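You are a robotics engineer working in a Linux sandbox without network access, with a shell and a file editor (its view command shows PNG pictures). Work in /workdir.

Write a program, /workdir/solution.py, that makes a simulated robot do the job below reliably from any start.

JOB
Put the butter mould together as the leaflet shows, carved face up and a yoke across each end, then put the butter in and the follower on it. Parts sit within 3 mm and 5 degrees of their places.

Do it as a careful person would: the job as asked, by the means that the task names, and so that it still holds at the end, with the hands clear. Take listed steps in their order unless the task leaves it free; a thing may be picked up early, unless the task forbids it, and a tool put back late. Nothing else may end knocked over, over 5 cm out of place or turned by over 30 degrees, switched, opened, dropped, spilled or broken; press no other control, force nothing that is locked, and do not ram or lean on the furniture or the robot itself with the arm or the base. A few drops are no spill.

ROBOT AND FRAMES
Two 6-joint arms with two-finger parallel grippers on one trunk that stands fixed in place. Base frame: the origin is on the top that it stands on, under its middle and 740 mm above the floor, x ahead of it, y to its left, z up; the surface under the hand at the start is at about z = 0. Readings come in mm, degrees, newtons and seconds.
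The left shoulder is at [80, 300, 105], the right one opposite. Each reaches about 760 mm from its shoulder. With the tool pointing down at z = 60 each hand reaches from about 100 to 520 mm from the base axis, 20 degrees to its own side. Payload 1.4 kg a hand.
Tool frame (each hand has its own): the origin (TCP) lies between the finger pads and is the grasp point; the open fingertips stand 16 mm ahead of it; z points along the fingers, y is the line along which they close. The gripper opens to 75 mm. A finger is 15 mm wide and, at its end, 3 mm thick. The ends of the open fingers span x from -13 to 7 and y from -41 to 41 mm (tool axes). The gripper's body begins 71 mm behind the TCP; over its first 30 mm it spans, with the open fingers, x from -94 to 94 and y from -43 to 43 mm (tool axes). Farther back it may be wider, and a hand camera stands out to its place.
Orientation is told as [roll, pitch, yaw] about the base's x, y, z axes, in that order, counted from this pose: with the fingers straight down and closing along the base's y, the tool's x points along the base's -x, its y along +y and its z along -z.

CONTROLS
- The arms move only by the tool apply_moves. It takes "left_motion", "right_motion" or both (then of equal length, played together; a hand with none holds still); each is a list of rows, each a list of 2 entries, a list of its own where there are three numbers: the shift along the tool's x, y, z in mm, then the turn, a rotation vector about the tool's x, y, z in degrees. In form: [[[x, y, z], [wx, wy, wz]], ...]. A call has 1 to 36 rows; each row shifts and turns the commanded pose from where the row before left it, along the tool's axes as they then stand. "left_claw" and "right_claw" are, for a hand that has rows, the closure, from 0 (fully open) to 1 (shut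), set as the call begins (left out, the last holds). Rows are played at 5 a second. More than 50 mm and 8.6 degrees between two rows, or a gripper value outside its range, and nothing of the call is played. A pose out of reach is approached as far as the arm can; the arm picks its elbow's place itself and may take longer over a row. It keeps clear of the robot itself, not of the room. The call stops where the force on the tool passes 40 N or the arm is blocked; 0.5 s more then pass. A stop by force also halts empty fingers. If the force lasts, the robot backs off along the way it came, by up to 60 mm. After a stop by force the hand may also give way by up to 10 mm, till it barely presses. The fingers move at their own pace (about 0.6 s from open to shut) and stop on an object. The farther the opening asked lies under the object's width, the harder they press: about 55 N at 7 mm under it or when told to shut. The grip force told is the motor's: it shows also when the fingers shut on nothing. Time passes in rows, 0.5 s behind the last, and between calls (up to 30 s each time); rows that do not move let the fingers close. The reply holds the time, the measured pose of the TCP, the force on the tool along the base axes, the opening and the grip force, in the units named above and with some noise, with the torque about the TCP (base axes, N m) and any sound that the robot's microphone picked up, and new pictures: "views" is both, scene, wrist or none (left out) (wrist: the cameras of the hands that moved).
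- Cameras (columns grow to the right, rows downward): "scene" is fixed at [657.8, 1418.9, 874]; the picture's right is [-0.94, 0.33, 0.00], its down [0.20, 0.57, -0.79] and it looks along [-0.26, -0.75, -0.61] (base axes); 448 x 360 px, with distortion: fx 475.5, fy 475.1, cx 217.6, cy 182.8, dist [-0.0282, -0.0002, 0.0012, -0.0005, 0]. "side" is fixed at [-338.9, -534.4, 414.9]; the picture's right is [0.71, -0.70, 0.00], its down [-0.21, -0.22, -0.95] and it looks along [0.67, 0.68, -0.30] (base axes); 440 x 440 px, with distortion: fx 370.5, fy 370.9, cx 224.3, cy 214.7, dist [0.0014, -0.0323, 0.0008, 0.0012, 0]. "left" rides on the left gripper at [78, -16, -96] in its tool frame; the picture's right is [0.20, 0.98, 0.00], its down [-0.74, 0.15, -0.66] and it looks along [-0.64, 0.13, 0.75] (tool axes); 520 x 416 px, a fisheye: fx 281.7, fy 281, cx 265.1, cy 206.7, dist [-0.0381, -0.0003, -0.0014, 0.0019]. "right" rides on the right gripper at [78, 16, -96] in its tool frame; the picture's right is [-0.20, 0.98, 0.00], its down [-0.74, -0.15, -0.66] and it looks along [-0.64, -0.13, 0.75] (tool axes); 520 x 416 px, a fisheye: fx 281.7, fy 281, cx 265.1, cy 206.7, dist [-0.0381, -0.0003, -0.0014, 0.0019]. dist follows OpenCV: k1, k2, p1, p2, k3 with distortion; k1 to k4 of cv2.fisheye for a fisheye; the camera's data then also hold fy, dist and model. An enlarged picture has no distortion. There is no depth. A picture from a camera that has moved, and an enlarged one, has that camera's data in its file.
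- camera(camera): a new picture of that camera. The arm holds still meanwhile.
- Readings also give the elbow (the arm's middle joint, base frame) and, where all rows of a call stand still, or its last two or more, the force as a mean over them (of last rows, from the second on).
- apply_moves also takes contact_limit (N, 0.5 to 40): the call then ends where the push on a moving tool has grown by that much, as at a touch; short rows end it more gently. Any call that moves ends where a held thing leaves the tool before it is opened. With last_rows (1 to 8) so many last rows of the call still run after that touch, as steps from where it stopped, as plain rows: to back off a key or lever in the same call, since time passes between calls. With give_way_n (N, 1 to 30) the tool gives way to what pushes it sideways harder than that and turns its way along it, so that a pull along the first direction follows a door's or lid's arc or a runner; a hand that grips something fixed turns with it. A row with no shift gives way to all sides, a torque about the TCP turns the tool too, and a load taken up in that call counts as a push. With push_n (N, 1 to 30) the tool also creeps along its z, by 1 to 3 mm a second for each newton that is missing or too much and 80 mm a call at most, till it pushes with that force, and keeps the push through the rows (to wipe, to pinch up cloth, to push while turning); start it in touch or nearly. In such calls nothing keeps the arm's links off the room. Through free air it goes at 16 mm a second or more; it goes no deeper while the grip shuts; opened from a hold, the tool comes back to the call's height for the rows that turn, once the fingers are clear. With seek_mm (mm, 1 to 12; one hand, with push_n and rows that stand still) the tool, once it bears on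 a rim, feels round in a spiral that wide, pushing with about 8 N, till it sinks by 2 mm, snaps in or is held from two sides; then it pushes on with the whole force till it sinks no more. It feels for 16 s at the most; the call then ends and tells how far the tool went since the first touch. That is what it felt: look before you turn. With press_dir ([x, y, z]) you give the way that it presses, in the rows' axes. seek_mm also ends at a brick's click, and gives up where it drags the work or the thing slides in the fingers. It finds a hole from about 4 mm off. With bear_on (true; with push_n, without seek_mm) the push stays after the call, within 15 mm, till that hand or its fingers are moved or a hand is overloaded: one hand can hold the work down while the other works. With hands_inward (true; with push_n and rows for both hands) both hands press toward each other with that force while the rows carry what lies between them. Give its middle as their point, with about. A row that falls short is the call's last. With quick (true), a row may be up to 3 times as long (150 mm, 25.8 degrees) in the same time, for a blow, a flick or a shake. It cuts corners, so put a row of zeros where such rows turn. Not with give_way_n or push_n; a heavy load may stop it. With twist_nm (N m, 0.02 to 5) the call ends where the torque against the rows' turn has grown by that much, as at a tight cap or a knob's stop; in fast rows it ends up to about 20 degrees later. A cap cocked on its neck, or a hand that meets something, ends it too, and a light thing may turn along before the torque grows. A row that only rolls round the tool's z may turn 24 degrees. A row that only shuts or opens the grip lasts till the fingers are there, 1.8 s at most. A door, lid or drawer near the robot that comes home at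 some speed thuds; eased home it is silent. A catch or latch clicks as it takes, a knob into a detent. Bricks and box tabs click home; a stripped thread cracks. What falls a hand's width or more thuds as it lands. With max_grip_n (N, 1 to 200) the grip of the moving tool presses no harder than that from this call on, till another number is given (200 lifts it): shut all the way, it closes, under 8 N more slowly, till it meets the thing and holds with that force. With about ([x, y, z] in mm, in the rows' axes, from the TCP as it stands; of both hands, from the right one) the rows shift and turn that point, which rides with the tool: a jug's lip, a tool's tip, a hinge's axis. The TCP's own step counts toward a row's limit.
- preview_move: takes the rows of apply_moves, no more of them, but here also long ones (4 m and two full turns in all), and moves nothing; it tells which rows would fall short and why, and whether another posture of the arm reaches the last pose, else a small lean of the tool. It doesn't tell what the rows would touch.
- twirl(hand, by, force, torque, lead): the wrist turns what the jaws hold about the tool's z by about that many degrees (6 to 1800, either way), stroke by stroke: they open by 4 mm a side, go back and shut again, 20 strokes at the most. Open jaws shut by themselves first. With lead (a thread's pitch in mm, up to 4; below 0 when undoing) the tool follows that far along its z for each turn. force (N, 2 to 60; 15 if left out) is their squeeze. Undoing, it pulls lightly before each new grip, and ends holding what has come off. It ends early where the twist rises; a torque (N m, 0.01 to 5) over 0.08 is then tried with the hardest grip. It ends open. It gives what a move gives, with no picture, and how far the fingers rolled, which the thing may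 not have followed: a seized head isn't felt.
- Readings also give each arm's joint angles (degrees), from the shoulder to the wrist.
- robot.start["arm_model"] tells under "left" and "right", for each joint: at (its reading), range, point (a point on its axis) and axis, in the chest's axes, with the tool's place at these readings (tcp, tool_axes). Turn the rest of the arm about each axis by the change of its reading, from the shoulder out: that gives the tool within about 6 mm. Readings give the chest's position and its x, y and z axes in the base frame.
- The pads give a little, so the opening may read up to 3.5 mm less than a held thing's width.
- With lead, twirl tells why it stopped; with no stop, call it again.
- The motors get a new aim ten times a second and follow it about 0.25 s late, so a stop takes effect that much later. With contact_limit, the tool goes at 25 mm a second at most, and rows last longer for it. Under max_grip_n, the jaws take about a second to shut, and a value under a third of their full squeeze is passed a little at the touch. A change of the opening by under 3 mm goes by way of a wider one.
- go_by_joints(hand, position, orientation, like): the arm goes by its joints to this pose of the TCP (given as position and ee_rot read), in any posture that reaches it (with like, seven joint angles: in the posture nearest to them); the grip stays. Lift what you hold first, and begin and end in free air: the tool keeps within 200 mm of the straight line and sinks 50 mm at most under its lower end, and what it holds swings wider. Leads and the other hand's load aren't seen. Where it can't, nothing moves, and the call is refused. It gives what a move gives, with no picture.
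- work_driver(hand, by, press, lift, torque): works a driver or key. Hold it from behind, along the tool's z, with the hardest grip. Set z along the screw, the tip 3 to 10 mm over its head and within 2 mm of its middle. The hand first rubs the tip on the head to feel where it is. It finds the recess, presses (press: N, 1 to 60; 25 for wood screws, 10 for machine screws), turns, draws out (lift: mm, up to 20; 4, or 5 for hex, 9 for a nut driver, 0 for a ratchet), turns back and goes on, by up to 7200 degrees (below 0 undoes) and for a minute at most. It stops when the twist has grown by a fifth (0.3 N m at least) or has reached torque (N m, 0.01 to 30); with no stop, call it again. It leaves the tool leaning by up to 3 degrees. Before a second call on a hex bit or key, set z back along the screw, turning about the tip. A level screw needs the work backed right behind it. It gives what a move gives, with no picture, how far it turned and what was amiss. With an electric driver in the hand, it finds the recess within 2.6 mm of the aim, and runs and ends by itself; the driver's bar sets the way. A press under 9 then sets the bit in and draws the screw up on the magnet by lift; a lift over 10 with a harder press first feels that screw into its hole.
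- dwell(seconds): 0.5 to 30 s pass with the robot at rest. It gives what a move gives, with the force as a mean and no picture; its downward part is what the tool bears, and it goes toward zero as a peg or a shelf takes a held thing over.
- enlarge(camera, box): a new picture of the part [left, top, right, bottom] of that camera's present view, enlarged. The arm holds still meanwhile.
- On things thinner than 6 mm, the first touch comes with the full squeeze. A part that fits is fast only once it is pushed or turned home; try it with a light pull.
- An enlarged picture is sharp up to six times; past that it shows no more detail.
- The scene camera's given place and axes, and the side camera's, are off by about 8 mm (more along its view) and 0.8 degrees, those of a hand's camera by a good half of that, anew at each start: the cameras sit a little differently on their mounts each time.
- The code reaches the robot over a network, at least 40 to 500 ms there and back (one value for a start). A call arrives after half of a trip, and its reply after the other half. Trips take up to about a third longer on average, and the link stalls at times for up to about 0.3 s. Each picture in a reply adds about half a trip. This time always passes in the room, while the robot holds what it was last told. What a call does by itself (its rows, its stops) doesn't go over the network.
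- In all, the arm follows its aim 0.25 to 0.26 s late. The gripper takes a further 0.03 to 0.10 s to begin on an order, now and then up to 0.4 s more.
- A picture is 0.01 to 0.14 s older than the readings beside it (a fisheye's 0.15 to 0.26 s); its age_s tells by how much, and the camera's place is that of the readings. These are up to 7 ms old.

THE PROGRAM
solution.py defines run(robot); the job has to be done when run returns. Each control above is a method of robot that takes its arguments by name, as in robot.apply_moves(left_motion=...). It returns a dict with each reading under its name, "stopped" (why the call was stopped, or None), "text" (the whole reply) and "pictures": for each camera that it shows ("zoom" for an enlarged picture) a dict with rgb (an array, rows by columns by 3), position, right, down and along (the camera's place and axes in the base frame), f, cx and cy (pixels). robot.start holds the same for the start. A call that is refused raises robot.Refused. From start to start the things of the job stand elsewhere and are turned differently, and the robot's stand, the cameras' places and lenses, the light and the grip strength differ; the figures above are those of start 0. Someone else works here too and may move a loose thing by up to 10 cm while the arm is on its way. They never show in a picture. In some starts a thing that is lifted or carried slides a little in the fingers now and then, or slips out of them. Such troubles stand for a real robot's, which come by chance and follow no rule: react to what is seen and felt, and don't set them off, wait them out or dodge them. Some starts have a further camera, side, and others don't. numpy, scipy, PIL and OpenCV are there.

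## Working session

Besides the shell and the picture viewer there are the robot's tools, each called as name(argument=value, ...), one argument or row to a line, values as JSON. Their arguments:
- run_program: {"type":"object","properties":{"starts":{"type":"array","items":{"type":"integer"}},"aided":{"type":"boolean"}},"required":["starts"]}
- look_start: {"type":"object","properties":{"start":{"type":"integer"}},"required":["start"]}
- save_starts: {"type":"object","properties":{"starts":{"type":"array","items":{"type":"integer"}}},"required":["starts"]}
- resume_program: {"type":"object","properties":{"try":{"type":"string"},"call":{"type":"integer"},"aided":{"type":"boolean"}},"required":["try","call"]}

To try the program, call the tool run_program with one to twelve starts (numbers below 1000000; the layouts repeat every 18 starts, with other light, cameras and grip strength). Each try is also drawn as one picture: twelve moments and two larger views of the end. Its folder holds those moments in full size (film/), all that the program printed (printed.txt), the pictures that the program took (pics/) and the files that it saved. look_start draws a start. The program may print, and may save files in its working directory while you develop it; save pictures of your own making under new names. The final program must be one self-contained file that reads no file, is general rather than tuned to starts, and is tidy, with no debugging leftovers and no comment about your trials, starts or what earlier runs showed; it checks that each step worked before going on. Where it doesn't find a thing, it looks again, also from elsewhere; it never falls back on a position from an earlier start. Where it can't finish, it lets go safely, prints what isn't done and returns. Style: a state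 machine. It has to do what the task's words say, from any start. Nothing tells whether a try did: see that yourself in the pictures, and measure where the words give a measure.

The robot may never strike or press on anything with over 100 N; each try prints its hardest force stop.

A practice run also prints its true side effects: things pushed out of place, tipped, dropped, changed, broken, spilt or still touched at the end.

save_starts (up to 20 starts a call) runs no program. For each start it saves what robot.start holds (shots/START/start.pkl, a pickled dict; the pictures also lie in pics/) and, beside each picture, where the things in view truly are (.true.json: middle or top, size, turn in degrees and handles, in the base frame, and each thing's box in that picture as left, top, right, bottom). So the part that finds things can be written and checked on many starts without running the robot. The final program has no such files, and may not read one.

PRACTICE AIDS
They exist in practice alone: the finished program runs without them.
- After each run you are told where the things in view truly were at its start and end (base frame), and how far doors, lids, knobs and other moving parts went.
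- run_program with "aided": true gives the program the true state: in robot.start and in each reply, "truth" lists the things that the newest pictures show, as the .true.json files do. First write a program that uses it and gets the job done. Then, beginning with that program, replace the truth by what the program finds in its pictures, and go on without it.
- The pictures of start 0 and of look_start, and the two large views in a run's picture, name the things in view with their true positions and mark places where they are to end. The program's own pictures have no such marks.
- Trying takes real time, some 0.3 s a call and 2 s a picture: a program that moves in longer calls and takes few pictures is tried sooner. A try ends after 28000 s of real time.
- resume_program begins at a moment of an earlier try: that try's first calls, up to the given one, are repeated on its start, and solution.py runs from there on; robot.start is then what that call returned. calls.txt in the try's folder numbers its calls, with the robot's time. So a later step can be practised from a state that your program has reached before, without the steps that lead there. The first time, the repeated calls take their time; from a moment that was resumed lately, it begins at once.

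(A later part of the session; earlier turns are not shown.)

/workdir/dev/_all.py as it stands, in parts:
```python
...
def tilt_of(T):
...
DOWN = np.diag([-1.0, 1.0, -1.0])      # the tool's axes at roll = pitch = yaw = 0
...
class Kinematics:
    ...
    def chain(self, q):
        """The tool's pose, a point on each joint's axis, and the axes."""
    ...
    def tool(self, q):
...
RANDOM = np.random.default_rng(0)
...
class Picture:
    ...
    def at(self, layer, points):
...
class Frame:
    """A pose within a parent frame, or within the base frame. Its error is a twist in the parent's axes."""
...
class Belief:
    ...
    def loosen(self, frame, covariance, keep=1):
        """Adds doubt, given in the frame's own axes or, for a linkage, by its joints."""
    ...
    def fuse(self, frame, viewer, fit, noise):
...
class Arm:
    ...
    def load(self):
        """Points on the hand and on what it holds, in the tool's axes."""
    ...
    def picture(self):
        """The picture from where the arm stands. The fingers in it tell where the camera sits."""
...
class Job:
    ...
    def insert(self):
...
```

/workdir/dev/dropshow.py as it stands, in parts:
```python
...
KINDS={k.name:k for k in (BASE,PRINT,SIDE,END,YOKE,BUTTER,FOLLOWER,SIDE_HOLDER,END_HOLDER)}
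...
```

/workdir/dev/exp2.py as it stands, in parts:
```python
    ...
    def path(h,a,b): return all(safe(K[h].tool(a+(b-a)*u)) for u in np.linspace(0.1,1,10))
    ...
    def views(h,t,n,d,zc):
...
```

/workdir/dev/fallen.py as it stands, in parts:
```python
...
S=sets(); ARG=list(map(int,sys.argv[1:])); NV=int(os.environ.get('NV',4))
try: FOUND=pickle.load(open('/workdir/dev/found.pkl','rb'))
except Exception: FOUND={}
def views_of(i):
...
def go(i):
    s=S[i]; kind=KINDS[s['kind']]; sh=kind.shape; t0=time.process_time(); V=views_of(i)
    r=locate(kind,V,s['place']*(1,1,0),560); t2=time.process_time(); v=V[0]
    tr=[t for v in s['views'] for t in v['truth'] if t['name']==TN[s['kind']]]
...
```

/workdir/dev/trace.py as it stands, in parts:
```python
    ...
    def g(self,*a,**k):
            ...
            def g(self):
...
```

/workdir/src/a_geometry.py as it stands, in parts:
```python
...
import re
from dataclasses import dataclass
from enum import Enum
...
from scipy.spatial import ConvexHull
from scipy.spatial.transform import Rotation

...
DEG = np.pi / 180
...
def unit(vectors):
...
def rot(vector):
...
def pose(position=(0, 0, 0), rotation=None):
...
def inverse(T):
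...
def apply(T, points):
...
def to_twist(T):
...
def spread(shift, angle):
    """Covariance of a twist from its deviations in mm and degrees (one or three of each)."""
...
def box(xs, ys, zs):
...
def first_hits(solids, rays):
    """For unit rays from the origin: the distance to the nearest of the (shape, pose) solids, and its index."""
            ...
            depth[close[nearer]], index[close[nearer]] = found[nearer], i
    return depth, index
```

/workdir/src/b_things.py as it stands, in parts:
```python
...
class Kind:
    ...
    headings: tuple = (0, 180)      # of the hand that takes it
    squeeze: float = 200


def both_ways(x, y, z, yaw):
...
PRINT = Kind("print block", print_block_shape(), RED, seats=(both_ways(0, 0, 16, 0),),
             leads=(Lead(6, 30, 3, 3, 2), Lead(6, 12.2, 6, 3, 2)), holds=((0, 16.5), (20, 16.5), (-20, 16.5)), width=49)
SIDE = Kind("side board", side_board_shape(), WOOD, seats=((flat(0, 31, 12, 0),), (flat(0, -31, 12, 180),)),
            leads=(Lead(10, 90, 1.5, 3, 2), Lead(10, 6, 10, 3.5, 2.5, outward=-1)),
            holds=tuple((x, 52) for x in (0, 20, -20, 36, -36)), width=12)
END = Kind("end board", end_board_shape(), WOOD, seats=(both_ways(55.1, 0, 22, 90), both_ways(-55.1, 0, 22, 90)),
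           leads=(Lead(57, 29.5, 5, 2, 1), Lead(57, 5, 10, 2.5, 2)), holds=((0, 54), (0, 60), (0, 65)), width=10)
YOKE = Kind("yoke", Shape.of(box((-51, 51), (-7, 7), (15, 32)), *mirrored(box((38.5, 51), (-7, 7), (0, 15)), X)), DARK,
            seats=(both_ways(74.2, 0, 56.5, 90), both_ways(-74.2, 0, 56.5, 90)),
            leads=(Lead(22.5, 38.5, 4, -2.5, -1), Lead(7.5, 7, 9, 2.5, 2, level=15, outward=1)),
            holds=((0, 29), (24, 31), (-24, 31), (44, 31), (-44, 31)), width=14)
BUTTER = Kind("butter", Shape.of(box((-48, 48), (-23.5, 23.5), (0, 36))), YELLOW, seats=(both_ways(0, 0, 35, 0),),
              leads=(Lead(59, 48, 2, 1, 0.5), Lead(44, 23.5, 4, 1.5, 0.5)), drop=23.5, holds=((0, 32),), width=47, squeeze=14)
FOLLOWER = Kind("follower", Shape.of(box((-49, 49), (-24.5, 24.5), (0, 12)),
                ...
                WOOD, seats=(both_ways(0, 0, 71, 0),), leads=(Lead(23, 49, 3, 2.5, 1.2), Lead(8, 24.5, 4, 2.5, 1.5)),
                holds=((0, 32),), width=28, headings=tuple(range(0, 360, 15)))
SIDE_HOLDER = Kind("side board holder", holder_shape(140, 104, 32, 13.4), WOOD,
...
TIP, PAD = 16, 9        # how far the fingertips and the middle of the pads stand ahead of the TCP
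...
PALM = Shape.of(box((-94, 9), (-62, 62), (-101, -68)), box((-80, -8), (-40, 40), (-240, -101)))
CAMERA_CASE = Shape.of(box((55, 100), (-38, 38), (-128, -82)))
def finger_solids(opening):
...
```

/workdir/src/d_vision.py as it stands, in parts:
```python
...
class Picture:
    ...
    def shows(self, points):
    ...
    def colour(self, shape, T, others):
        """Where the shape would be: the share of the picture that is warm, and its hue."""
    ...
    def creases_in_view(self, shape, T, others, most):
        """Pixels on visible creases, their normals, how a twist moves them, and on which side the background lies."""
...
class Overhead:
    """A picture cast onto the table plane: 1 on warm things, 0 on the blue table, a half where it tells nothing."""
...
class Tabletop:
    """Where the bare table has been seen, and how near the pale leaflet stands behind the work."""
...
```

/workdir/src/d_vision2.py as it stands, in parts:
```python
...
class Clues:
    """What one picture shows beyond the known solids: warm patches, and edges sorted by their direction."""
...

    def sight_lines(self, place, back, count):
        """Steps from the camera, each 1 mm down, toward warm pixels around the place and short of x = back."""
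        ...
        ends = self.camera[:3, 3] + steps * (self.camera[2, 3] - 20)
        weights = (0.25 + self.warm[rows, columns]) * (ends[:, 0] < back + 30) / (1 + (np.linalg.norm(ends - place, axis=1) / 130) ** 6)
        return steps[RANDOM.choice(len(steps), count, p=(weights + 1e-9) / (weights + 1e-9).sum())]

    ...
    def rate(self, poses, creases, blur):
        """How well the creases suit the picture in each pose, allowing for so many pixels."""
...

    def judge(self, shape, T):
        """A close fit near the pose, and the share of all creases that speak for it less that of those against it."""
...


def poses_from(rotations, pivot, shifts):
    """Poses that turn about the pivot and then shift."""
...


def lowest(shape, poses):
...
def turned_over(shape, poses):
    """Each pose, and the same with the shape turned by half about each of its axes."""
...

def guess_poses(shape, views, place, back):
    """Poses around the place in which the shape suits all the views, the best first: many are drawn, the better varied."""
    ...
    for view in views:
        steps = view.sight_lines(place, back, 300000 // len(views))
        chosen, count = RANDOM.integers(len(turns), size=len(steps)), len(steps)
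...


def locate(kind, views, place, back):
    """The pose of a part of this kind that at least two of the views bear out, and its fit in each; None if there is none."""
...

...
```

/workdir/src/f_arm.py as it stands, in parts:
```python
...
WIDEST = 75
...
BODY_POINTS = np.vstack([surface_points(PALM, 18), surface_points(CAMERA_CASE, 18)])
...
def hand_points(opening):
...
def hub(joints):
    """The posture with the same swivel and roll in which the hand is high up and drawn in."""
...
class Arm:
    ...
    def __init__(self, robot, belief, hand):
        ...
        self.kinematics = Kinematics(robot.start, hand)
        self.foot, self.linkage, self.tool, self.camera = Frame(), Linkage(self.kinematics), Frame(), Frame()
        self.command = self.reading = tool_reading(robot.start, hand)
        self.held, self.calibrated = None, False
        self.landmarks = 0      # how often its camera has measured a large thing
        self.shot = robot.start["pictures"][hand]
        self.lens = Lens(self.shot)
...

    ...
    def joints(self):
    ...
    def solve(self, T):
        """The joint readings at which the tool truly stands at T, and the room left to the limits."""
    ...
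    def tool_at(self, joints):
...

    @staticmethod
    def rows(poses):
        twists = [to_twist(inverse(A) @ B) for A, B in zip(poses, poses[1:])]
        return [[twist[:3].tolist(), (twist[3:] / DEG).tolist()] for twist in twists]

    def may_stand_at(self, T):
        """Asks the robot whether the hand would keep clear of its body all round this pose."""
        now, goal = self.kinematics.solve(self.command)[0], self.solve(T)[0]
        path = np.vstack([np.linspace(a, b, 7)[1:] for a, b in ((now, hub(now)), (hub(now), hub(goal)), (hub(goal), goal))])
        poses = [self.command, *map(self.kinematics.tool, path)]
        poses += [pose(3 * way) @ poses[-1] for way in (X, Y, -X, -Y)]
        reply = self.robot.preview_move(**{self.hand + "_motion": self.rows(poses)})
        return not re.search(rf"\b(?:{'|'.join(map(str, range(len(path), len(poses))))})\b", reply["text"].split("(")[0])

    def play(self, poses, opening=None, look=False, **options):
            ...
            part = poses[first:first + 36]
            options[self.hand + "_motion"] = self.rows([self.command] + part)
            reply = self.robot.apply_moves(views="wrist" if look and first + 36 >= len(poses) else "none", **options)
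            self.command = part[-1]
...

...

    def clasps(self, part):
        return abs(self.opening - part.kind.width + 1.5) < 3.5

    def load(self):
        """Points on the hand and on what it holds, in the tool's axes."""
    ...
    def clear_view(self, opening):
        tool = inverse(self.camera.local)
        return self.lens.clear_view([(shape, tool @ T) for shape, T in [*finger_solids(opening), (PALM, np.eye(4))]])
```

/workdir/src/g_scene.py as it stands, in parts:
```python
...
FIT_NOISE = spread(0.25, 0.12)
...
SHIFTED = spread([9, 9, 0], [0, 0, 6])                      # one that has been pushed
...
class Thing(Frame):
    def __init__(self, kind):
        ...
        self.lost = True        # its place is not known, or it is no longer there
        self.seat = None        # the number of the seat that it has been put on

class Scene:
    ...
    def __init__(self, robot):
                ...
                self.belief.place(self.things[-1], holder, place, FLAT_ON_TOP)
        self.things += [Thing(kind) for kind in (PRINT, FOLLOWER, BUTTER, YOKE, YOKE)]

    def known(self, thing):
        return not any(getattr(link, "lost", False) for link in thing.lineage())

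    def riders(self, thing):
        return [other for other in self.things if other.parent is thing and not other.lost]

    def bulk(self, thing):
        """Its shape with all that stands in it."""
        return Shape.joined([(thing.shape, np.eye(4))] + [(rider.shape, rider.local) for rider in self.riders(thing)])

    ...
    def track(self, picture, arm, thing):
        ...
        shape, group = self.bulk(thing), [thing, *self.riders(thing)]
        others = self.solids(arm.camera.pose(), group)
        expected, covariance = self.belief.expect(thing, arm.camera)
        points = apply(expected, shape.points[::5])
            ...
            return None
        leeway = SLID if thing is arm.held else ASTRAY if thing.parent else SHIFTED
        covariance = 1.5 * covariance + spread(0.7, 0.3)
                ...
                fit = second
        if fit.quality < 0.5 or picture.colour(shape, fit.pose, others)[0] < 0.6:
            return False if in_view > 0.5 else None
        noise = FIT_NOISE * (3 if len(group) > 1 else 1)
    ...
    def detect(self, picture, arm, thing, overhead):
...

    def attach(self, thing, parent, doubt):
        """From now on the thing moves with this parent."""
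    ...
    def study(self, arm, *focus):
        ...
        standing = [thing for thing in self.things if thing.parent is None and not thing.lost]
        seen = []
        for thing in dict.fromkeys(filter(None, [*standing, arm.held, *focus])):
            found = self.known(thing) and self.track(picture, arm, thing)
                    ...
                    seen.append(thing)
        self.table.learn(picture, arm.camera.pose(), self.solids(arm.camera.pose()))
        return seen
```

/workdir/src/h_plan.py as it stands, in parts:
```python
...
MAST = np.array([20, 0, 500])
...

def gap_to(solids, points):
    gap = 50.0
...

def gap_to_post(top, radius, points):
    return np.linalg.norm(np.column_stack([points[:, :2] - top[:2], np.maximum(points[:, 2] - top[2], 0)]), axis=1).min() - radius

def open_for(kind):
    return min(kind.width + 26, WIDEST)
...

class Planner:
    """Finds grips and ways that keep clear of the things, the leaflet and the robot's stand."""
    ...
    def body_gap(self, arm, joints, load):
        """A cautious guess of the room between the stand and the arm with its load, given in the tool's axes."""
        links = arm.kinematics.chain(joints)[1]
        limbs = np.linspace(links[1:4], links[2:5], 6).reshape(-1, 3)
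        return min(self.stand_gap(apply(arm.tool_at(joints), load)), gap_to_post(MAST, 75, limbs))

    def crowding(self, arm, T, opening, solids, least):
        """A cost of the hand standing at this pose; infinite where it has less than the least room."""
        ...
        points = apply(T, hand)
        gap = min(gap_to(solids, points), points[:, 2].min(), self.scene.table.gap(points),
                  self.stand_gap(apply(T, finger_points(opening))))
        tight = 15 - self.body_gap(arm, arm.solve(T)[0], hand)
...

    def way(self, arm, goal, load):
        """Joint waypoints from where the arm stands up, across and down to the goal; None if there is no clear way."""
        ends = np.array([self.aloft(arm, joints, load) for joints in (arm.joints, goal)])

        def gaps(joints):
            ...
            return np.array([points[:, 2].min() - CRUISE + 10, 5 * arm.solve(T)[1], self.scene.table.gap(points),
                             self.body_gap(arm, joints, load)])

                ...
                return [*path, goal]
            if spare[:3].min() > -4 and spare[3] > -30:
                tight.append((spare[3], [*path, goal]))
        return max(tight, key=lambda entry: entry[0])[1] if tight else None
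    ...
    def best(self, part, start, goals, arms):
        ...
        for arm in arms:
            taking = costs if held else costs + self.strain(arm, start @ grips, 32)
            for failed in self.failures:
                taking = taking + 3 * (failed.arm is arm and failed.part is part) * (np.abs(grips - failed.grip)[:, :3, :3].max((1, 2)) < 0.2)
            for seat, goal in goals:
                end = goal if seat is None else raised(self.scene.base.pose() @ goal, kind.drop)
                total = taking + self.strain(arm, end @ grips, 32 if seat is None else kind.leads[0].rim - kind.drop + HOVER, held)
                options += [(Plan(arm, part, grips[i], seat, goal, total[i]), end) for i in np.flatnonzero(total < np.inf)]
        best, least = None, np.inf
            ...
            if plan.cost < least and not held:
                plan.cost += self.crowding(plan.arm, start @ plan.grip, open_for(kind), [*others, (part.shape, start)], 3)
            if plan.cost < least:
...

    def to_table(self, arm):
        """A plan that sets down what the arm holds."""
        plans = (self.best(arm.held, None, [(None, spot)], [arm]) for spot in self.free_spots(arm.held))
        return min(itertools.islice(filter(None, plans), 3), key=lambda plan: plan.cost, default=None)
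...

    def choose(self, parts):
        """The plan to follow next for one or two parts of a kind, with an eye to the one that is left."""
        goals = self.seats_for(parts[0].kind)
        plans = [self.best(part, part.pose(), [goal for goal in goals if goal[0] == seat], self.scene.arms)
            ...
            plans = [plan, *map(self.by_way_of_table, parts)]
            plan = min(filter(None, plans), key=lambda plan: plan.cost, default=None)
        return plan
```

View /tmp/show.png

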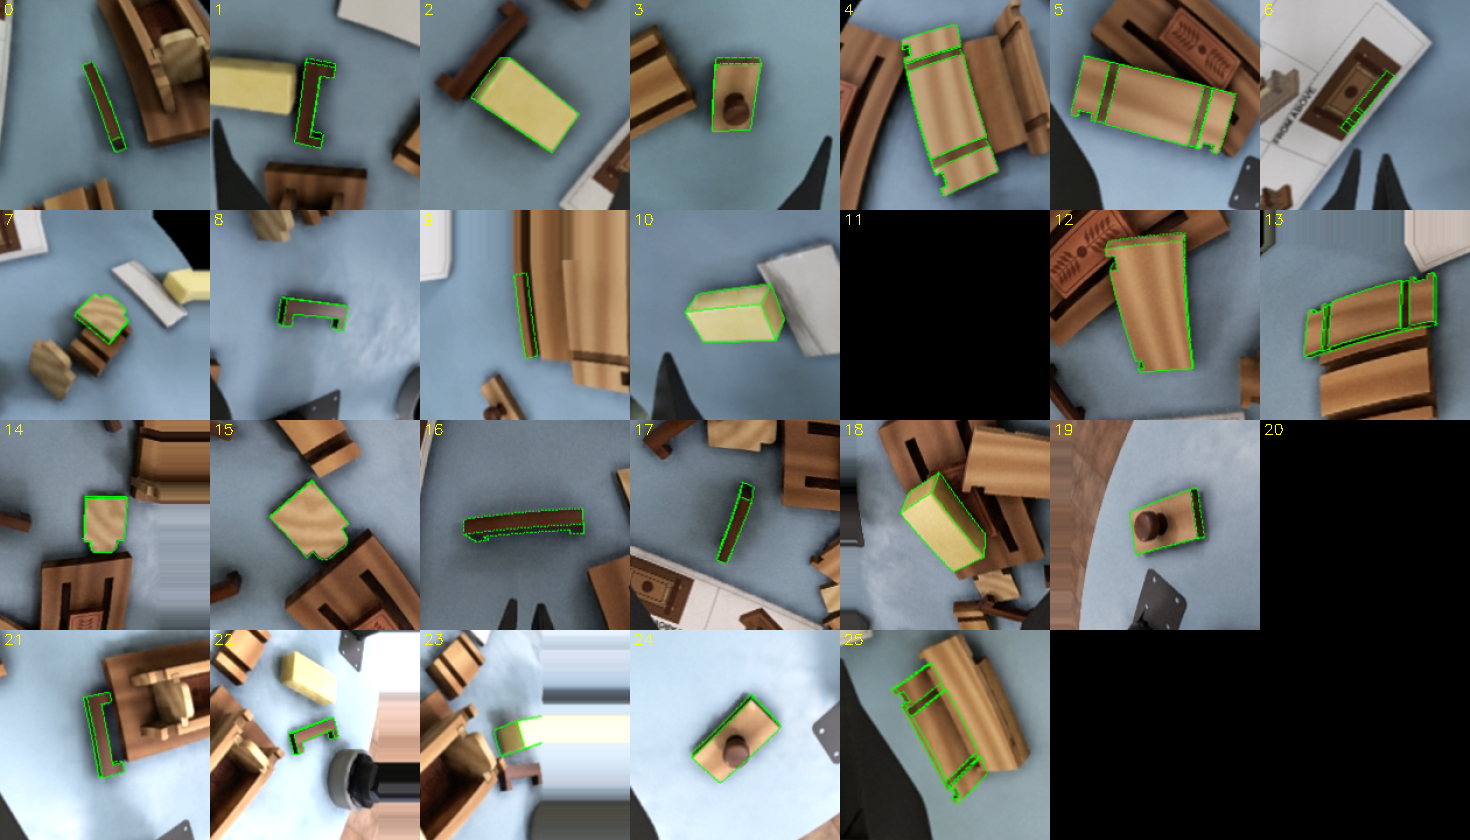

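```bash
cd /workdir; python3 - <<'E'
def sub(f,a,b):
    s=open(f).read(); assert s.count(a)>=1,(f,a); open(f,'w').write(s.replace(a,b)) 
f='/workdir/src/d_vision2.py'
s=open(f).read(); s=s[:s.index('def locate(')]+'''def locate(kind, views, place, back, least):
    """A pose for a part of this kind that the views bear out with the least quality, and its fit in each; or None."""
    def coloured(T):
        shades = [view.picture.colour(kind.shape, view.view @ T, view.solids) for view in views]
        hues = [hue for warm, hue in shades if warm > 0.7]
        return len(hues) > 1 and kind.hues[0] - 0.05 < np.median(hues) < kind.hues[1] + 0.05

    def room(T):
        points = apply(T, np.vstack([kind.shape.corners, kind.shape.points[::3]]))
        return min(points[:, 2].min(), gap_to(views[0].solids, apply(views[0].view, points)))

    options = []
    guesses = [T for T in guess_poses(kind.shape, views, place, back) if -9 < room(T) < 16 and coloured(T)]
    for T in turned_over(kind.shape, np.reshape(guesses[:3], (-1, 4, 4))):
        if room(T) > -11:
            fits, shown, support = zip(*(view.judge(kind, T) for view in views))
            quality = sum(share * fit.quality for share, fit in zip(shown, fits) if fit) / (sum(shown) + 0.05)
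            if sum(share > 0.15 for share in shown) > 1 and quality > least:
                options.append((sum(support) + 0.5 * sum(view.rate(T[None], kind.shape.creases, 3)[0] for view in views), T, fits))
    return max(options, key=lambda option: option[0])[1:] if options else None
'''
i=s.index('    def judge('); j=s.index('def poses_from')
s=s[:i]+'''    def judge(self, kind, T):
        """A close fit near the pose, the share of the creases in view, and by how much they and a dark knob speak for it."""
        fit = self.picture.fit(kind.shape, self.view @ T, spread(2.5, 2.5), self.solids)
        if fit is None:
            return None, 0, 0
        shown = len(self.picture.creases_in_view(kind.shape, fit.pose, self.solids, 4000)[0]) / len(kind.shape.points)
        support = shown * (2 * fit.quality - 1)
        if kind.knob:
            knob = apply(fit.pose, [kind.knob * Z])
            if self.picture.shows(knob)[0] and first_hits([(kind.shape, fit.pose)], unit(knob))[0][0] > np.linalg.norm(knob) - 18:
                plate = self.picture.at(self.picture.darkness, apply(fit.pose, box((-35, 35), (-12, 12), (6,))))
                support += 0.3 if self.picture.at(self.picture.darkness, knob)[0] > np.median(plate) + 0.08 else -0.3
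        return fit, shown, support


'''+s[j:]
open(f,'w').write(s)
sub('/workdir/src/b_things.py','''    squeeze: float = 200
''','''    squeeze: float = 200
    knob: float = 0         # the height of a dark knob on it
''')
sub('/workdir/src/b_things.py','headings=tuple(range(0, 360, 15)))','headings=tuple(range(0, 360, 15)), knob=34)')
s=open('/workdir/src/h_plan.py').read(); i=s.index('def gap_to(solids'); j=s.index('def gap_to_post'); g=s[i:j]
open('/workdir/src/h_plan.py','w').write(s[:i]+s[j:])
sub('/workdir/src/a_geometry.py','    return depth, index\n','    return depth, index\n\n\n'+g.rstrip()+'\n')
sub('/workdir/dev/fallen.py',"560)","520,.7)")
sub('/workdir/dev/fallen.py',"    r=locate(","""    G=_all.guess_poses; gs=[]; _all.guess_poses=lambda *a:gs.append(G(*a)) or gs[0]
    r=locate(""")
sub('/workdir/dev/fallen.py',"    if r:\n","""    _all.guess_poses=G
    if ARG: print(i,'guesses',[(int(min(np.linalg.norm(apply(T,sh.middle)-t['centre']) for t in tr)),*np.round([sum(v.rate(T[None],sh.creases,1)[0] for v in V),np.median([v.picture.colour(sh,v.view@T,v.solids)[1] for v in V])],2).tolist()) for T in gs[0]],[n for n,_ in s['views'][0]['solids']].count('side board holder'))
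    if r:
""")
F=__import__('pickle').load(open('/workdir/dev/found.pkl','rb'))
F[6]=None;F[9]=None
__import__('pickle').dump(F,open('/workdir/dev/found.pkl','wb'))
E
cd dev; timeout 550 python3 fallen.py 6 9 11 20 24 25 | sort -n
```

```text
6 end board 13s err 5 tilt 4/0 q 0.79 0.78 0.92 0.74
6 guesses [(5, 1.5199999809265137, -0.07000000029802322), (5, 1.5, -0.07000000029802322), (6, 1.3600000143051147, -0.07000000029802322), (296, 1.2200000286102295, -0.009999999776482582), (298, 1.2000000476837158, -0.009999999776482582), (5, 1.2400000095367432, -0.07000000029802322)] 0
9 guesses [(217, 1.42, -0.02), (219, 1.3899999856948853, -0.009999999776482582), (221, 1.4, -0.02), (222, 1.309999942779541, -0.009999999776482582), (222, 1.35, -0.02), (223, 1.3, -0.01)] 0
9 yoke none
11 follower none
11 guesses [(29, 1.909999966621399, -0.019999999552965164), (4, 1.909999966621399, -0.019999999552965164), (29, 1.809999942779541, -0.019999999552965164), (24, 1.840000033378601, -0.019999999552965164), (28, 1.809999942779541, -0.019999999552965164), (6, 1.840000033378601, -0.019999999552965164)] 0
20 guesses [(30, 1.0499999523162842, -0.029999999329447746), (33, 0.9200000166893005, -0.029999999329447746), (30, 1.0, -0.029999999329447746), (30, 0.9900000095367432, -0.029999999329447746), (34, 0.9900000095367432, -0.029999999329447746), (39, 0.9399999976158142, -0.019999999552965164)] 0
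20 side board none
24 follower 8s err 3 tilt 2/0 q 0.95 0.99 0.87 0.94
24 guesses [(2, 2.799999952316284, -0.009999999776482582), (4, 2.630000114440918, -0.009999999776482582), (2, 2.549999952316284, -0.009999999776482582), (6, 2.509999990463257, -0.009999999776482582), (5, 2.5799999237060547, -0.009999999776482582), (4, 2.5999999046325684, -0.009999999776482582)] 1
25 guesses [(6, 1.9199999570846558, -0.0), (4, 1.9199999570846558, -0.0), (5, 1.7599999904632568, -0.0), (10, 1.659999966621399, -0.009999999776482582), (3, 1.7599999904632568, 0.0), (7, 1.7100000381469727, 0.0)] 0
25 side board none
```

View /tmp/show.png

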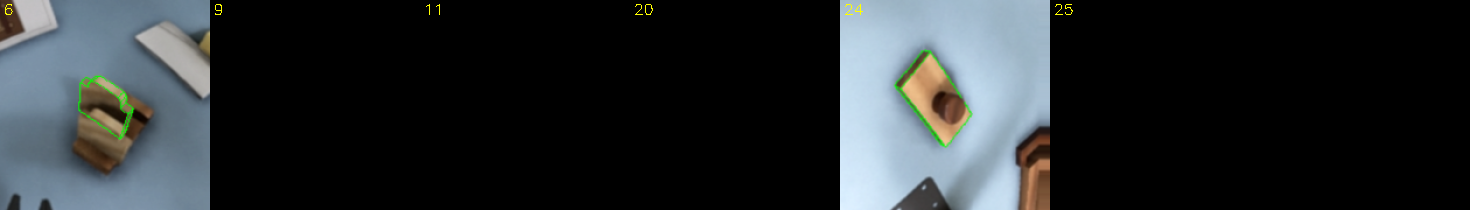

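```bash
cd /workdir/dev; cat > /tmp/t.py <<'E'
import sys; sys.path.insert(0,'/workdir/dev'); sys.argv=['x']
from fallen import *
i=11; s=S[i]; kind=KINDS[s['kind']]; V=views_of(i)
for T in guess_poses(kind.shape,V,s['place']*(1,1,0),520):
    P=apply(T,np.vstack([kind.shape.corners, kind.shape.points[::3]]))
    print(apply(T,kind.shape.middle),'%.0f'%tilt_of(T),'room %.0f'%gap_to(V[0].solids,apply(V[0].view,P)),np.round([v.picture.colour(kind.shape,v.view@T,v.solids) for v in V],2).tolist(),[('%.2f %.2f %.2f'%(f.quality,a,b)) for f,a,b in (v.judge(kind,T) for v in V) if f])
print([n for n,_ in s['views'][0]['solids']])
E
timeout 200 python3 /tmp/t.py | cut -c1-330
```

```text
[183.87 521.71  55.01] 7 room -0 [[1.0, -0.03], [1.0, -0.02], [1.0, -0.01], [1.0, -0.03]] ['0.20 0.67 -0.10', '0.45 0.74 0.23', '0.46 0.72 0.24', '0.33 0.54 0.12']
[184.35 520.66  56.39] 12 room 0 [[1.0, -0.03], [1.0, -0.02], [1.0, -0.01], [1.0, -0.03]] ['0.23 0.70 -0.07', '0.46 0.75 0.23', '0.25 0.72 -0.06', '0.29 0.56 0.06']
[180.72 522.33  54.77] 9 room 0 [[1.0, -0.02], [1.0, -0.02], [1.0, -0.01], [1.0, -0.03]] ['0.22 0.68 -0.08', '0.55 0.70 -0.23', '0.44 0.70 0.22', '0.12 0.75 -0.27']
[180.24 524.74  26.25] 170 room 0 [[1.0, -0.03], [1.0, -0.02], [1.0, -0.01], [1.0, -0.03]] ['0.26 0.73 -0.35', '0.42 0.75 -0.12', '0.40 0.75 -0.15', '0.27 0.69 -0.31']
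[185.53 523.72  25.17] 170 room 1 [[1.0, -0.02], [1.0, -0.02], [1.0, -0.01], [1.0, -0.03]] ['0.21 0.69 -0.40', '0.53 0.75 0.04', '0.44 0.75 -0.08', '0.12 0.75 -0.57']
[186.1  521.46  54.98] 12 room 2 [[1.0, -0.03], [1.0, -0.02], [1.0, -0.01], [1.0, -0.03]] ['0.23 0.66 -0.06', '0.44 0.75 0.21', '0.44 0.75 0.21', '0.28 0.75 -0.03']
[]
```

```bash
cd /workdir; cat > /tmp/ed.py <<'E'
def sub(f,a,b):
    f='/workdir/'+f; s=open(f).read(); assert s.count(a)==1,(f,a,s.count(a)); open(f,'w').write(s.replace(a,b))
def between(f,a,b,new):
    f='/workdir/'+f; s=open(f).read(); i=s.index(a); j=s.index(b,i) if b else len(s); open(f,'w').write(s[:i]+new+s[j:])
E
python3 - <<'E'
import sys; sys.path.insert(0,'/tmp')
from ed import *
f='src/b_things.py'
sub(f,'''    knob: float = 0         # the height of a dark knob on it
''','''    spare_holds: tuple = ()         # for when it lies anyhow: the axis across which the pads close, the width, and places
    knob: float = 0         # the height of a dark knob on it
    reversible: bool = False        # it may sit either way up
''')
sub(f,'''holds=((0, 16.5), (20, 16.5), (-20, 16.5)), width=49)''','''holds=((0, 16.5), (20, 16.5), (-20, 16.5)), width=49,
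             spare_holds=((Y, 49, box((-38, -22, 22, 38), (0,), (9.8, 15))), (Z, 13, box((-41, 41), (-12, 0, 12), (12.5,)))))''')
sub(f,'''for x in (0, 20, -20, 36, -36)), width=12)''','''for x in (0, 20, -20, 36, -36)), width=12,
            spare_holds=((Z, 67, box((-36, -20, 0, 20, 36), (-3.2, 0, 3.2), (33.5,))), (Y, 12, box((-72, -36, 0, 36, 72), (0,), (12, 48)))))''')
sub(f,'''holds=((0, 54), (0, 60), (0, 65)), width=10)''','''holds=((0, 54), (0, 60), (0, 65)), width=10,
           spare_holds=((X, 59, box((0,), (-4.2, 0, 4.2), (10, 25, 45))), (Z, 72, box((0,), (-4.2, 4.2), (36,))),
                        (Y, 10, box((-22, 0, 22), (0,), (8, 28, 48)))))''')
sub(f,'''(44, 31), (-44, 31)), width=14)''','''(44, 31), (-44, 31)), width=14,
            spare_holds=((Z, 17, box((-24, 0, 24), (-2.2, 2.2), (23.5,))), (Z, 32, box((-44, 44), (-2.2, 2.2), (16,))),
                         (Y, 14, box((-44, -24, 0, 24, 44), (0,), (21,)))))''')
sub(f,'''holds=((0, 32),), width=47, squeeze=14)''','''holds=((0, 32),), width=47, squeeze=14,
              spare_holds=((Z, 36, box((-34, 0, 34), (-10, 10), (18,))), (Y, 47, box((-34, 34), (0,), (18,)))), reversible=True)''')
sub(f,'''headings=tuple(range(0, 360, 15)), knob=34)''','''headings=tuple(range(0, 360, 15)), knob=34,
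                spare_holds=((Y, 49, box((-38, -22, 0, 22, 38), (0,), (3, 9.2))), (Z, 12, box((-36, 36), (-14, 0, 14), (6,)))))''')
open('/workdir/'+f,'a').write('''

def hand_solids(opening, tool):
    return [(shape, tool @ T) for shape, T in finger_solids(opening)] + [(PALM, tool), (CAMERA_CASE, tool)]
''')

f='src/d_vision2.py'
sub(f,"def sight_lines(self, place, back, count):","def sight_lines(self, place, reach, back, count):")
sub(f,"axis=1) / 130) ** 6)","axis=1) / reach) ** 6)")
sub(f,"def guess_poses(shape, views, place, back):","def guess_poses(shape, views, place, reach, back):")
sub(f,"view.sight_lines(place, back,","view.sight_lines(place, reach, back,")
sub(f,"def locate(kind, views, place, back, least):","def locate(kind, views, place, reach, back, least):")
sub(f,"guess_poses(kind.shape, views, place, back)","guess_poses(kind.shape, views, place, reach, back)")
sub(f,"        if room(T) > -11:","        if room(T) > -11 and not (kind.reversible and T[2, 2] < 0):")
sub('dev/fallen.py',"520,.7","130,520,.7")

f='src/f_arm.py'
sub(f,'''        self.held, self.calibrated = None, False
''','''        self.held, self.calibrated = None, False
        self.trail = [self.command]     # the poses of the last call
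''')
sub(f,'''            options[self.hand + "_motion"] = self.rows([self.command] + part)
''','''            self.trail = [self.command] + part
            options[self.hand + "_motion"] = self.rows(self.trail)
''')
between(f,"    def clasps(self, part):","    def load(self):",'''    def clasps(self, width):
        return abs(self.opening - width + 1.5) < 3.5

    def moment_ago(self):
        """Where the hand was half a second before its last call ended."""
        places = np.array(self.trail)[:, :3, 3]
        return places[max(np.linalg.norm(places - self.reading[:3, 3], axis=1).argmin() - 3, 0)]

    def limbs(self, joints):
        """Points along the middle of its links."""
        links = self.kinematics.chain(joints)[1]
        return np.linspace(links[1:4], links[2:5], 6).reshape(-1, 3)

''')
sub(f,'''        tool = inverse(self.camera.local)
        return self.lens.clear_view([(shape, tool @ T) for shape, T in [*finger_solids(opening), (PALM, np.eye(4))]])''',
'''        return self.lens.clear_view(hand_solids(opening, inverse(self.camera.local))[:3])''')

f='src/g_scene.py'
sub(f,'''        self.seat = None  ''','''        self.fallen = False     # it may lie anyhow
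        self.seat = None  ''')
sub(f,'''FOLLOWER, BUTTER, YOKE, YOKE)]

''','''FOLLOWER, BUTTER, YOKE, YOKE)]
        self.snapshots, self.eye = [], Frame()      # pictures since a part fell, and a frame for their cameras

    def other(self, arm):
        return self.arms[arm is self.arms[0]]

    def strays(self):
        """Fallen parts that have yet to be found. They may hide other things."""
        return [thing for thing in self.things if thing.lost and thing.fallen]

''')
sub(f,'''        others = self.solids(arm.camera.pose(), group)
''','''        other = self.other(arm)
        others = self.solids(arm.camera.pose(), group) + hand_solids(other.opening, inverse(arm.camera.pose()) @ other.tool.pose())
''')
sub(f,"ASTRAY if thing.parent else SHIFTED","ASTRAY if thing.parent or thing.fallen else SHIFTED")
sub(f,'''        if fit.quality < 0.5 or picture.colour(shape, fit.pose, others)[0] < 0.6:
            return False if in_view > 0.5 else None''','''        if fit.quality < (0.7 if self.strays() else 0.5) or picture.colour(shape, fit.pose, others)[0] < 0.6:
            return False if in_view > 0.5 and not self.strays() else None''')
sub(f,'''    def attach(self, thing, parent, doubt):''','''    def find_fallen(self, part):
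        """Looks for a fallen part in the last pictures together: the more there have been, the wider and more leniently."""
        views, more = [Clues(*snapshot, self.solids()) for snapshot in self.snapshots[-5:]], len(self.snapshots) - 3
        place = part.local[:3, 3] * (1, 1, 0)
        back = self.table.limit[np.abs(Tabletop.YS - place[1]) < 120].min(initial=650) + 15
        found = locate(part.kind, views, place, 130 + 20 * more, back, max(0.76 - 0.03 * more, 0.62))
        if found:
            self.belief.place(part, None, found[0], spread(6, 6))
            for view, fit in zip(views, found[1]):
                if fit and fit.quality > 0.6:
                    self.belief.place(self.eye, None, view.camera, spread(1.5, 0.3))
                    self.belief.fuse(part, self.eye, fit, FIT_NOISE)
            self.belief.loosen(part, spread(1.5, 1))
            part.lost = False
        return bool(found)

    def lose(self, thing, fallen_at=None):
        """Notes that a thing is not where it was, and where it may have fallen."""
        if fallen_at is not None:
            self.belief.place(thing, None, pose(fallen_at), ASTRAY)
            thing.fallen, thing.seat = True, None
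        thing.lost = True
        if thing.fallen:
            self.snapshots = []

    def attach(self, thing, parent, doubt):''')
between(f,"        seen = []\n        for thing in dict.fromkeys","        self.table.learn",'''        struck = [rider for thing in standing for rider in self.riders(thing)] if self.strays() else []
        seen = []
        for thing in dict.fromkeys(filter(None, [*standing, *struck, arm.held, *focus])):
            found = self.known(thing) and self.track(picture, arm, thing)
            if found:
                seen.append(thing)
            elif found is False and thing in standing:
                self.lose(thing)
        self.snapshots += [(picture, arm.camera.pose())] * bool(self.strays())
        overhead = None
        for thing in self.things:
            if thing.lost and not thing.fallen:
                overhead = overhead or Overhead(picture, arm.camera.pose(), self.solids(arm.camera.pose()))
                if self.detect(picture, arm, thing, overhead):
                    overhead = None
                    seen.append(thing)
''')

f='src/h_plan.py'
between(f,"def open_for(kind):","class Planner:",'''def backed(tool, distance):
    return tool @ pose(-distance * Z)


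def lying_on(shape, face):
    """The shape on the table with this side of its box down and its middle over the origin."""
    T = pose(rotation=Rotation.align_vectors([-Z], [face])[0].as_matrix())
    return pose(-apply(T, shape.middle) * (1, 1, 0) - lowest(shape, T[None]) * Z) @ T


@dataclass
class Plan:
    arm: Arm
    part: Thing
    grip: np.ndarray        # the tool in the part's axes
    width: float            # between the pads
    cost: float
    seat: int = None        # None where the part does not go to a seat yet
    goal: np.ndarray = None     # the part on the base, or else on the table or in the air
    opening: float = WIDEST     # of the fingers on their way to it
    righting: bool = False      # the grip serves only to hand the part to the other arm


''')
between(f,"        links = arm.kinematics.chain(joints)[1]\n        limbs","    def crowding",'''        return min(self.stand_gap(apply(arm.tool_at(joints), load)), gap_to_post(MAST, 75, arm.limbs(joints)))

    def mutual_gap(self, arm, joints, load, theirs):
        """The room between the arm with its load and the other one at their joints."""
        other = self.scene.other(arm)
        points, limbs, their_limbs = apply(arm.tool_at(joints), load), arm.limbs(joints), other.limbs(theirs)
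        solids = hand_solids(other.opening, other.tool_at(theirs))
        solids += [(other.held.shape, other.tool_at(theirs) @ other.held.local)] if other.held else []
        return min(gap_to(solids, points), gap_to(solids, limbs) - 40, cdist(points[::5], their_limbs).min() - 45,
                   cdist(limbs, their_limbs).min() - 90)

''')
sub('src/a_geometry.py',"from scipy.spatial.transform","from scipy.spatial.distance import cdist\nfrom scipy.spatial.transform")
sub(f,"points[:, 2].min(), self.scene.table.gap(points),\n","points[:, 2].min() + 1.2, self.scene.table.gap(points),\n")
sub(f,'''    @staticmethod
    def aloft(''','''    def reaching(self, plan, start, solids):
        """A cost of reaching for the part that lies at the start. Sets the plan's opening: narrower where there is no room."""
        for spare, cost in ((26, 0), (12, 3)):
            plan.opening = min(plan.width + spare, WIDEST)
            cost += self.crowding(plan.arm, start @ plan.grip, plan.opening, solids, 3)
            if cost < np.inf and gap_to([(plan.part.shape, inverse(plan.grip))], hand_points(plan.opening)) > 1:
                return cost + 3 * (plan.opening < plan.width + 6)
        return np.inf

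    def regret(self, arm, part, grips):
        """A cost of the grips that are like those that have failed."""
        return sum(3 * (np.abs(grips - failed.grip)[:, :3, :3].max((1, 2)) < 0.2)
                   for failed in self.failures if failed.arm is arm and failed.part is part)

    @staticmethod
    def aloft(''')
sub(f,'''    def way(self, arm, goal, load):
        """Joint waypoints from where the arm stands up, across and down to the goal; None if there is no clear way."""
        ends = np.array([self.aloft(arm, joints, load) for joints in (arm.joints, goal)])
''','''    def way(self, arm, goal, load, start=None, theirs=None):
        """Joint waypoints up, across and down to the goal, past the other arm at their joints; None if there is no clear way."""
        ends = np.array([self.aloft(arm, joints, load) for joints in (arm.joints if start is None else start, goal)])
''')
sub(f,'''                             self.body_gap(arm, joints, load)])''','''                             50 if theirs is None else self.mutual_gap(arm, joints, load, theirs) - 4, self.body_gap(arm, joints, load)])''')
sub(f,'''            if spare[:3].min() > -4 and spare[3] > -30:
                tight.append((spare[3], [*path, goal]))''','''            if spare[:-1].min() > -4 and spare[-1] > -30:
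                tight.append((spare[-1], [*path, goal]))''')
sub(f,'''    @staticmethod
    def strain(''','''    @staticmethod
    def spare_grips(kind):
        """Tool poses in the part's axes that come from any side, their widths and their costs."""
        grips = []
        for axis, width, places in kind.spare_holds:
            for place, across, angle in itertools.product(places, (axis, -axis), range(0, 360, 15)):
                along, offset = rot(axis * angle * DEG) @ np.roll(axis, 1), place - kind.shape.middle
                T = pose(place - PAD * along, np.column_stack([np.cross(across, along), across, along]))
                grips.append((T, width, offset @ offset / 45 ** 2 - 0.15 * np.clip(offset @ along, -5, 5)))
        return map(np.array, zip(*grips))

    @staticmethod
    def strain(''')
sub(f,'''            taking = costs if held else costs + self.strain(arm, start @ grips, 32)
            for failed in self.failures:
                taking = taking + 3 * (failed.arm is arm and failed.part is part) * (np.abs(grips - failed.grip)[:, :3, :3].max((1, 2)) < 0.2)
''','''            taking = costs if held else costs + self.strain(arm, start @ grips, 32) + self.regret(arm, part, grips)
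''')
sub(f,"Plan(arm, part, grips[i], seat, goal, total[i])","Plan(arm, part, grips[i], kind.width, total[i], seat, goal)")
sub(f,"self.crowding(plan.arm, start @ plan.grip, open_for(kind), [*others, (part.shape, start)], 3)","self.reaching(plan, start, others)")
sub(f,'''        plans = (self.best(arm.held, None, [(None, spot)], [arm]) for spot in self.free_spots(arm.held))''',
'''        plans = (self.best(arm.held, None, [(None, spot @ resting)], [arm]) for spot in itertools.islice(self.free_spots(arm.held), 60))''')
sub(f,'''    def to_table(self, arm):
        """A plan that sets down what the arm holds."""
''','''    def to_table(self, arm, upright):
        """A plan that sets down what the arm holds: upright, or on the side that faces away from the hand."""
        along = arm.held.local[2, :3]
        resting = np.eye(4) if upright else lying_on(arm.held.shape, np.sign(along) * (np.abs(along) == np.abs(along).max()))
''')
sub(f,'''    def choose(self, parts):
        """The plan to follow next for one or two parts of a kind, with an eye to the one that is left."""
        goals''','''    def takings(self, taker, part, grip, width):
        """Plans by which the taker closes on the part clear of a hand that holds it with this grip."""
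        kind, opening = part.kind, min(part.kind.width + 26, WIDEST)
        grips, costs = self.grips(kind)
        seated = [self.strain(taker, self.scene.base.pose() @ goal @ grips, kind.leads[0].rim) for _, goal in self.seats_for(kind)]
        costs = costs + np.min(seated, axis=0).clip(0, DETOUR / 3) + self.regret(taker, part, grips)
        giving = [solid for back in (0, 35) for solid in hand_solids(min(width + 14, WIDEST), backed(grip, back))]
        coming, plans = np.vstack([hand_points(opening)[::2] - back * Z for back in (0, 30, 70)]), []
        for i in np.argsort(costs)[:120]:
            gap = gap_to(giving, apply(grips[i], coming))
            if gap > 8:
                plans.append(Plan(taker, part, grips[i], kind.width, costs[i] + (max(28 - gap, 0) / 7) ** 2, opening=opening))
        return sorted(plans, key=lambda plan: plan.cost)[:6]

    def meetings(self, giver, part, grip, width):
        """Plans for the other arm to take the part out of this grip, the cheapest first. The goal is where they meet."""
        taker, options, count = self.scene.other(giver), [], 3000
        load = np.vstack([hand_points(width), apply(inverse(grip), part.shape.corners)])
        outline = load[ConvexHull(load).vertices]
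        for plan in self.takings(taker, part, grip, width):
            turns = rot(RANDOM.normal(0, 0.5, (count, 3)) * (1, 1, 0)) @ rot(np.outer(RANDOM.uniform(-np.pi, np.pi, count), Z)) @ DOWN
            theirs = poses_from(turns, np.zeros(3), RANDOM.uniform((220, -170, 160), (420, 170, 330), (count, 3)))
            ours = theirs @ inverse(plan.grip) @ grip
            room = np.min([arm.solve(backed(tools, back))[1] for arm, tools, far in ((giver, ours, 35), (taker, theirs, 70))
                           for back in (0, far)], axis=0)
            low = (ours[:, 2, :3] @ outline.T + ours[:, 2, 3:]).min(1)
            costs = plan.cost + (np.maximum(16 - room, 0) / 5) ** 2 + 6 * (1 + theirs[:, 2, 2]) + theirs[:, 2, 3] / 100
            costs[(room < 6) | (low < CRUISE + 10)] = np.inf
            options += [(replace(plan, cost=costs[i], goal=ours[i] @ inverse(grip)), ours[i], theirs[i])
                        for i in np.argsort(costs)[:12] if costs[i] < np.inf]
        for plan, ours, theirs in sorted(options, key=lambda option: option[0].cost):
            postures = ((giver, ours, load), (taker, backed(theirs, 70), hand_points(plan.opening)))
            if all(min(self.body_gap(arm, arm.solve(T)[0], points), self.scene.table.gap(apply(T, points))) > 10 for arm, T, points in postures) \\
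                    and self.mutual_gap(taker, taker.solve(theirs)[0], BODY_POINTS, giver.solve(ours)[0]) > 8:
                yield plan

    def handover(self, giver, width):
        """The other arm's plan for taking what this one holds, with clear ways there and back."""
        grip = inverse(giver.held.local)
        for plan in itertools.islice(self.meetings(giver, giver.held, grip, width), 15):
            ours, withdrawn = (giver.solve(backed(plan.goal @ grip, back))[0] for back in (0, 35))
            theirs, waiting = (plan.arm.solve(backed(plan.goal @ plan.grip, back))[0] for back in (0, 70))
            if (self.way(giver, ours, giver.load(), theirs=plan.arm.joints) and self.way(plan.arm, waiting, hand_points(plan.opening), theirs=ours)
                    and self.way(giver, giver.rest, hand_points(WIDEST), withdrawn, theirs)):
                return plan
        return None

    def righting(self, part, arms):
        """A plan that picks up a part however it lies, to hand it over or at least to lay it on a free spot."""
        grips, widths, costs = self.spare_grips(part.kind)
        start, others, options, plans = part.pose(), self.scene.solids(without=[part]), [], []
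        slant = np.arccos(np.clip(-(start @ grips)[:, 2, 2], -1, 1)) / DEG
        for arm in arms:
            total = 2 * DETOUR + costs + (slant / 25) ** 2 + self.strain(arm, start @ grips, 32) + self.regret(arm, part, grips)
            options += [Plan(arm, part, grips[i], widths[i], total[i], righting=True) for i in np.flatnonzero((total < np.inf) & (slant < 62))]
        for plan in sorted(options, key=lambda plan: plan.cost)[:400]:
            if len(plans) < 8 and all(other.arm is not plan.arm or np.abs(to_twist(inverse(other.grip) @ plan.grip) * (1, 1, 1, 30, 30, 30)).max() > 12
                                      for other in plans):
                plan.cost += self.reaching(plan, start, others)
                if plan.cost < np.inf:
                    onward = next(self.meetings(plan.arm, part, plan.grip, plan.width), None)
                    plan.cost += min(onward.cost, 2 * DETOUR) if onward else 2 * DETOUR
                    plans.append(plan)
        return min(plans, key=lambda plan: plan.cost, default=None)

    def choose(self, parts):
        """The plan to follow next for one or two parts of a kind, with an eye to the one that is left."""
        goals''')
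sub(f,'''            plan = min(filter(None, plans), key=lambda plan: plan.cost, default=None)
        return plan''','''            plans += [self.righting(part, self.scene.arms) for part in parts if part.fallen and not any(plans)]
            plan = min(filter(None, plans), key=lambda plan: plan.cost, default=None)
        return plan''')
sub(f,'''        options = []
        for spot in itertools.islice(self.free_spots(part), 30):''','''        options = []
        for spot in itertools.islice(self.free_spots(part), 30 if tilt_of(part.pose()) < 55 else 0):''')
sub('src/a_geometry.py',"import dataclass","import dataclass, replace")
sub('src/f_arm.py','''        self.foot, self.linkage''','''        self.rest = hub(np.array([55 * np.sign(self.kinematics.foot[1]) * self.kinematics.signs[0], 0, 0, 0, 0, 0]))
        self.foot, self.linkage''')
E
grep -n "sits" runs/011*/trace.txt runs/012*/trace.txt | sed 's/.*sits //' | python3 -c "
import sys,re,numpy as np,collections
D=collections.defaultdict(list)
for l in sys.stdin:
    m=re.match(r'(.*?) \[(.*)\]',l); D[m[1]].append(list(map(float,m[2].split())))
np.set_printoptions(precision=1,suppress=True)
for k,v in D.items(): v=np.array(v); print(k,len(v),'mean',v.mean(0),'max',np.abs(v).max(0),'norm',np.sort(np.linalg.norm(v[:,:3],axis=1))[-4:])
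"
```

```text
print block 12 mean [-0.1 -0.  -0.5 -0.   0.   0. ] max [0.3 0.2 0.7 0.2 0.1 0.1] norm [0.5 0.6 0.6 0.7]
side board 16 mean [ 0.   0.5 -0.1  0.4  0.  -0. ] max [0.4 5.1 0.3 4.4 0.3 0.1] norm [0.4 0.4 0.4 5.1]
end board 16 mean [ 0.1  0.4  0.3  0.3 -0.1  0.2] max [1.  4.9 0.9 3.6 0.7 1.8] norm [0.6 0.7 1.3 5.1]
yoke 12 mean [-0.   0.1 -0.3  0.1 -0.  -0. ] max [0.5 0.5 0.5 0.7 0.6 0.3] norm [0.5 0.6 0.6 0.6]
butter 6 mean [-0.6 -0.4 -0.6  0.4  0.1  0.2] max [2.1 1.5 1.8 0.9 0.3 0.7] norm [2.2 2.3 2.4 2.4]
follower 6 mean [ 0.  -0.2  0.5 -0.2 -0.1  0.1] max [1.  0.8 2.1 1.1 0.4 0.4] norm [0.9 0.9 1.  2.2]
```

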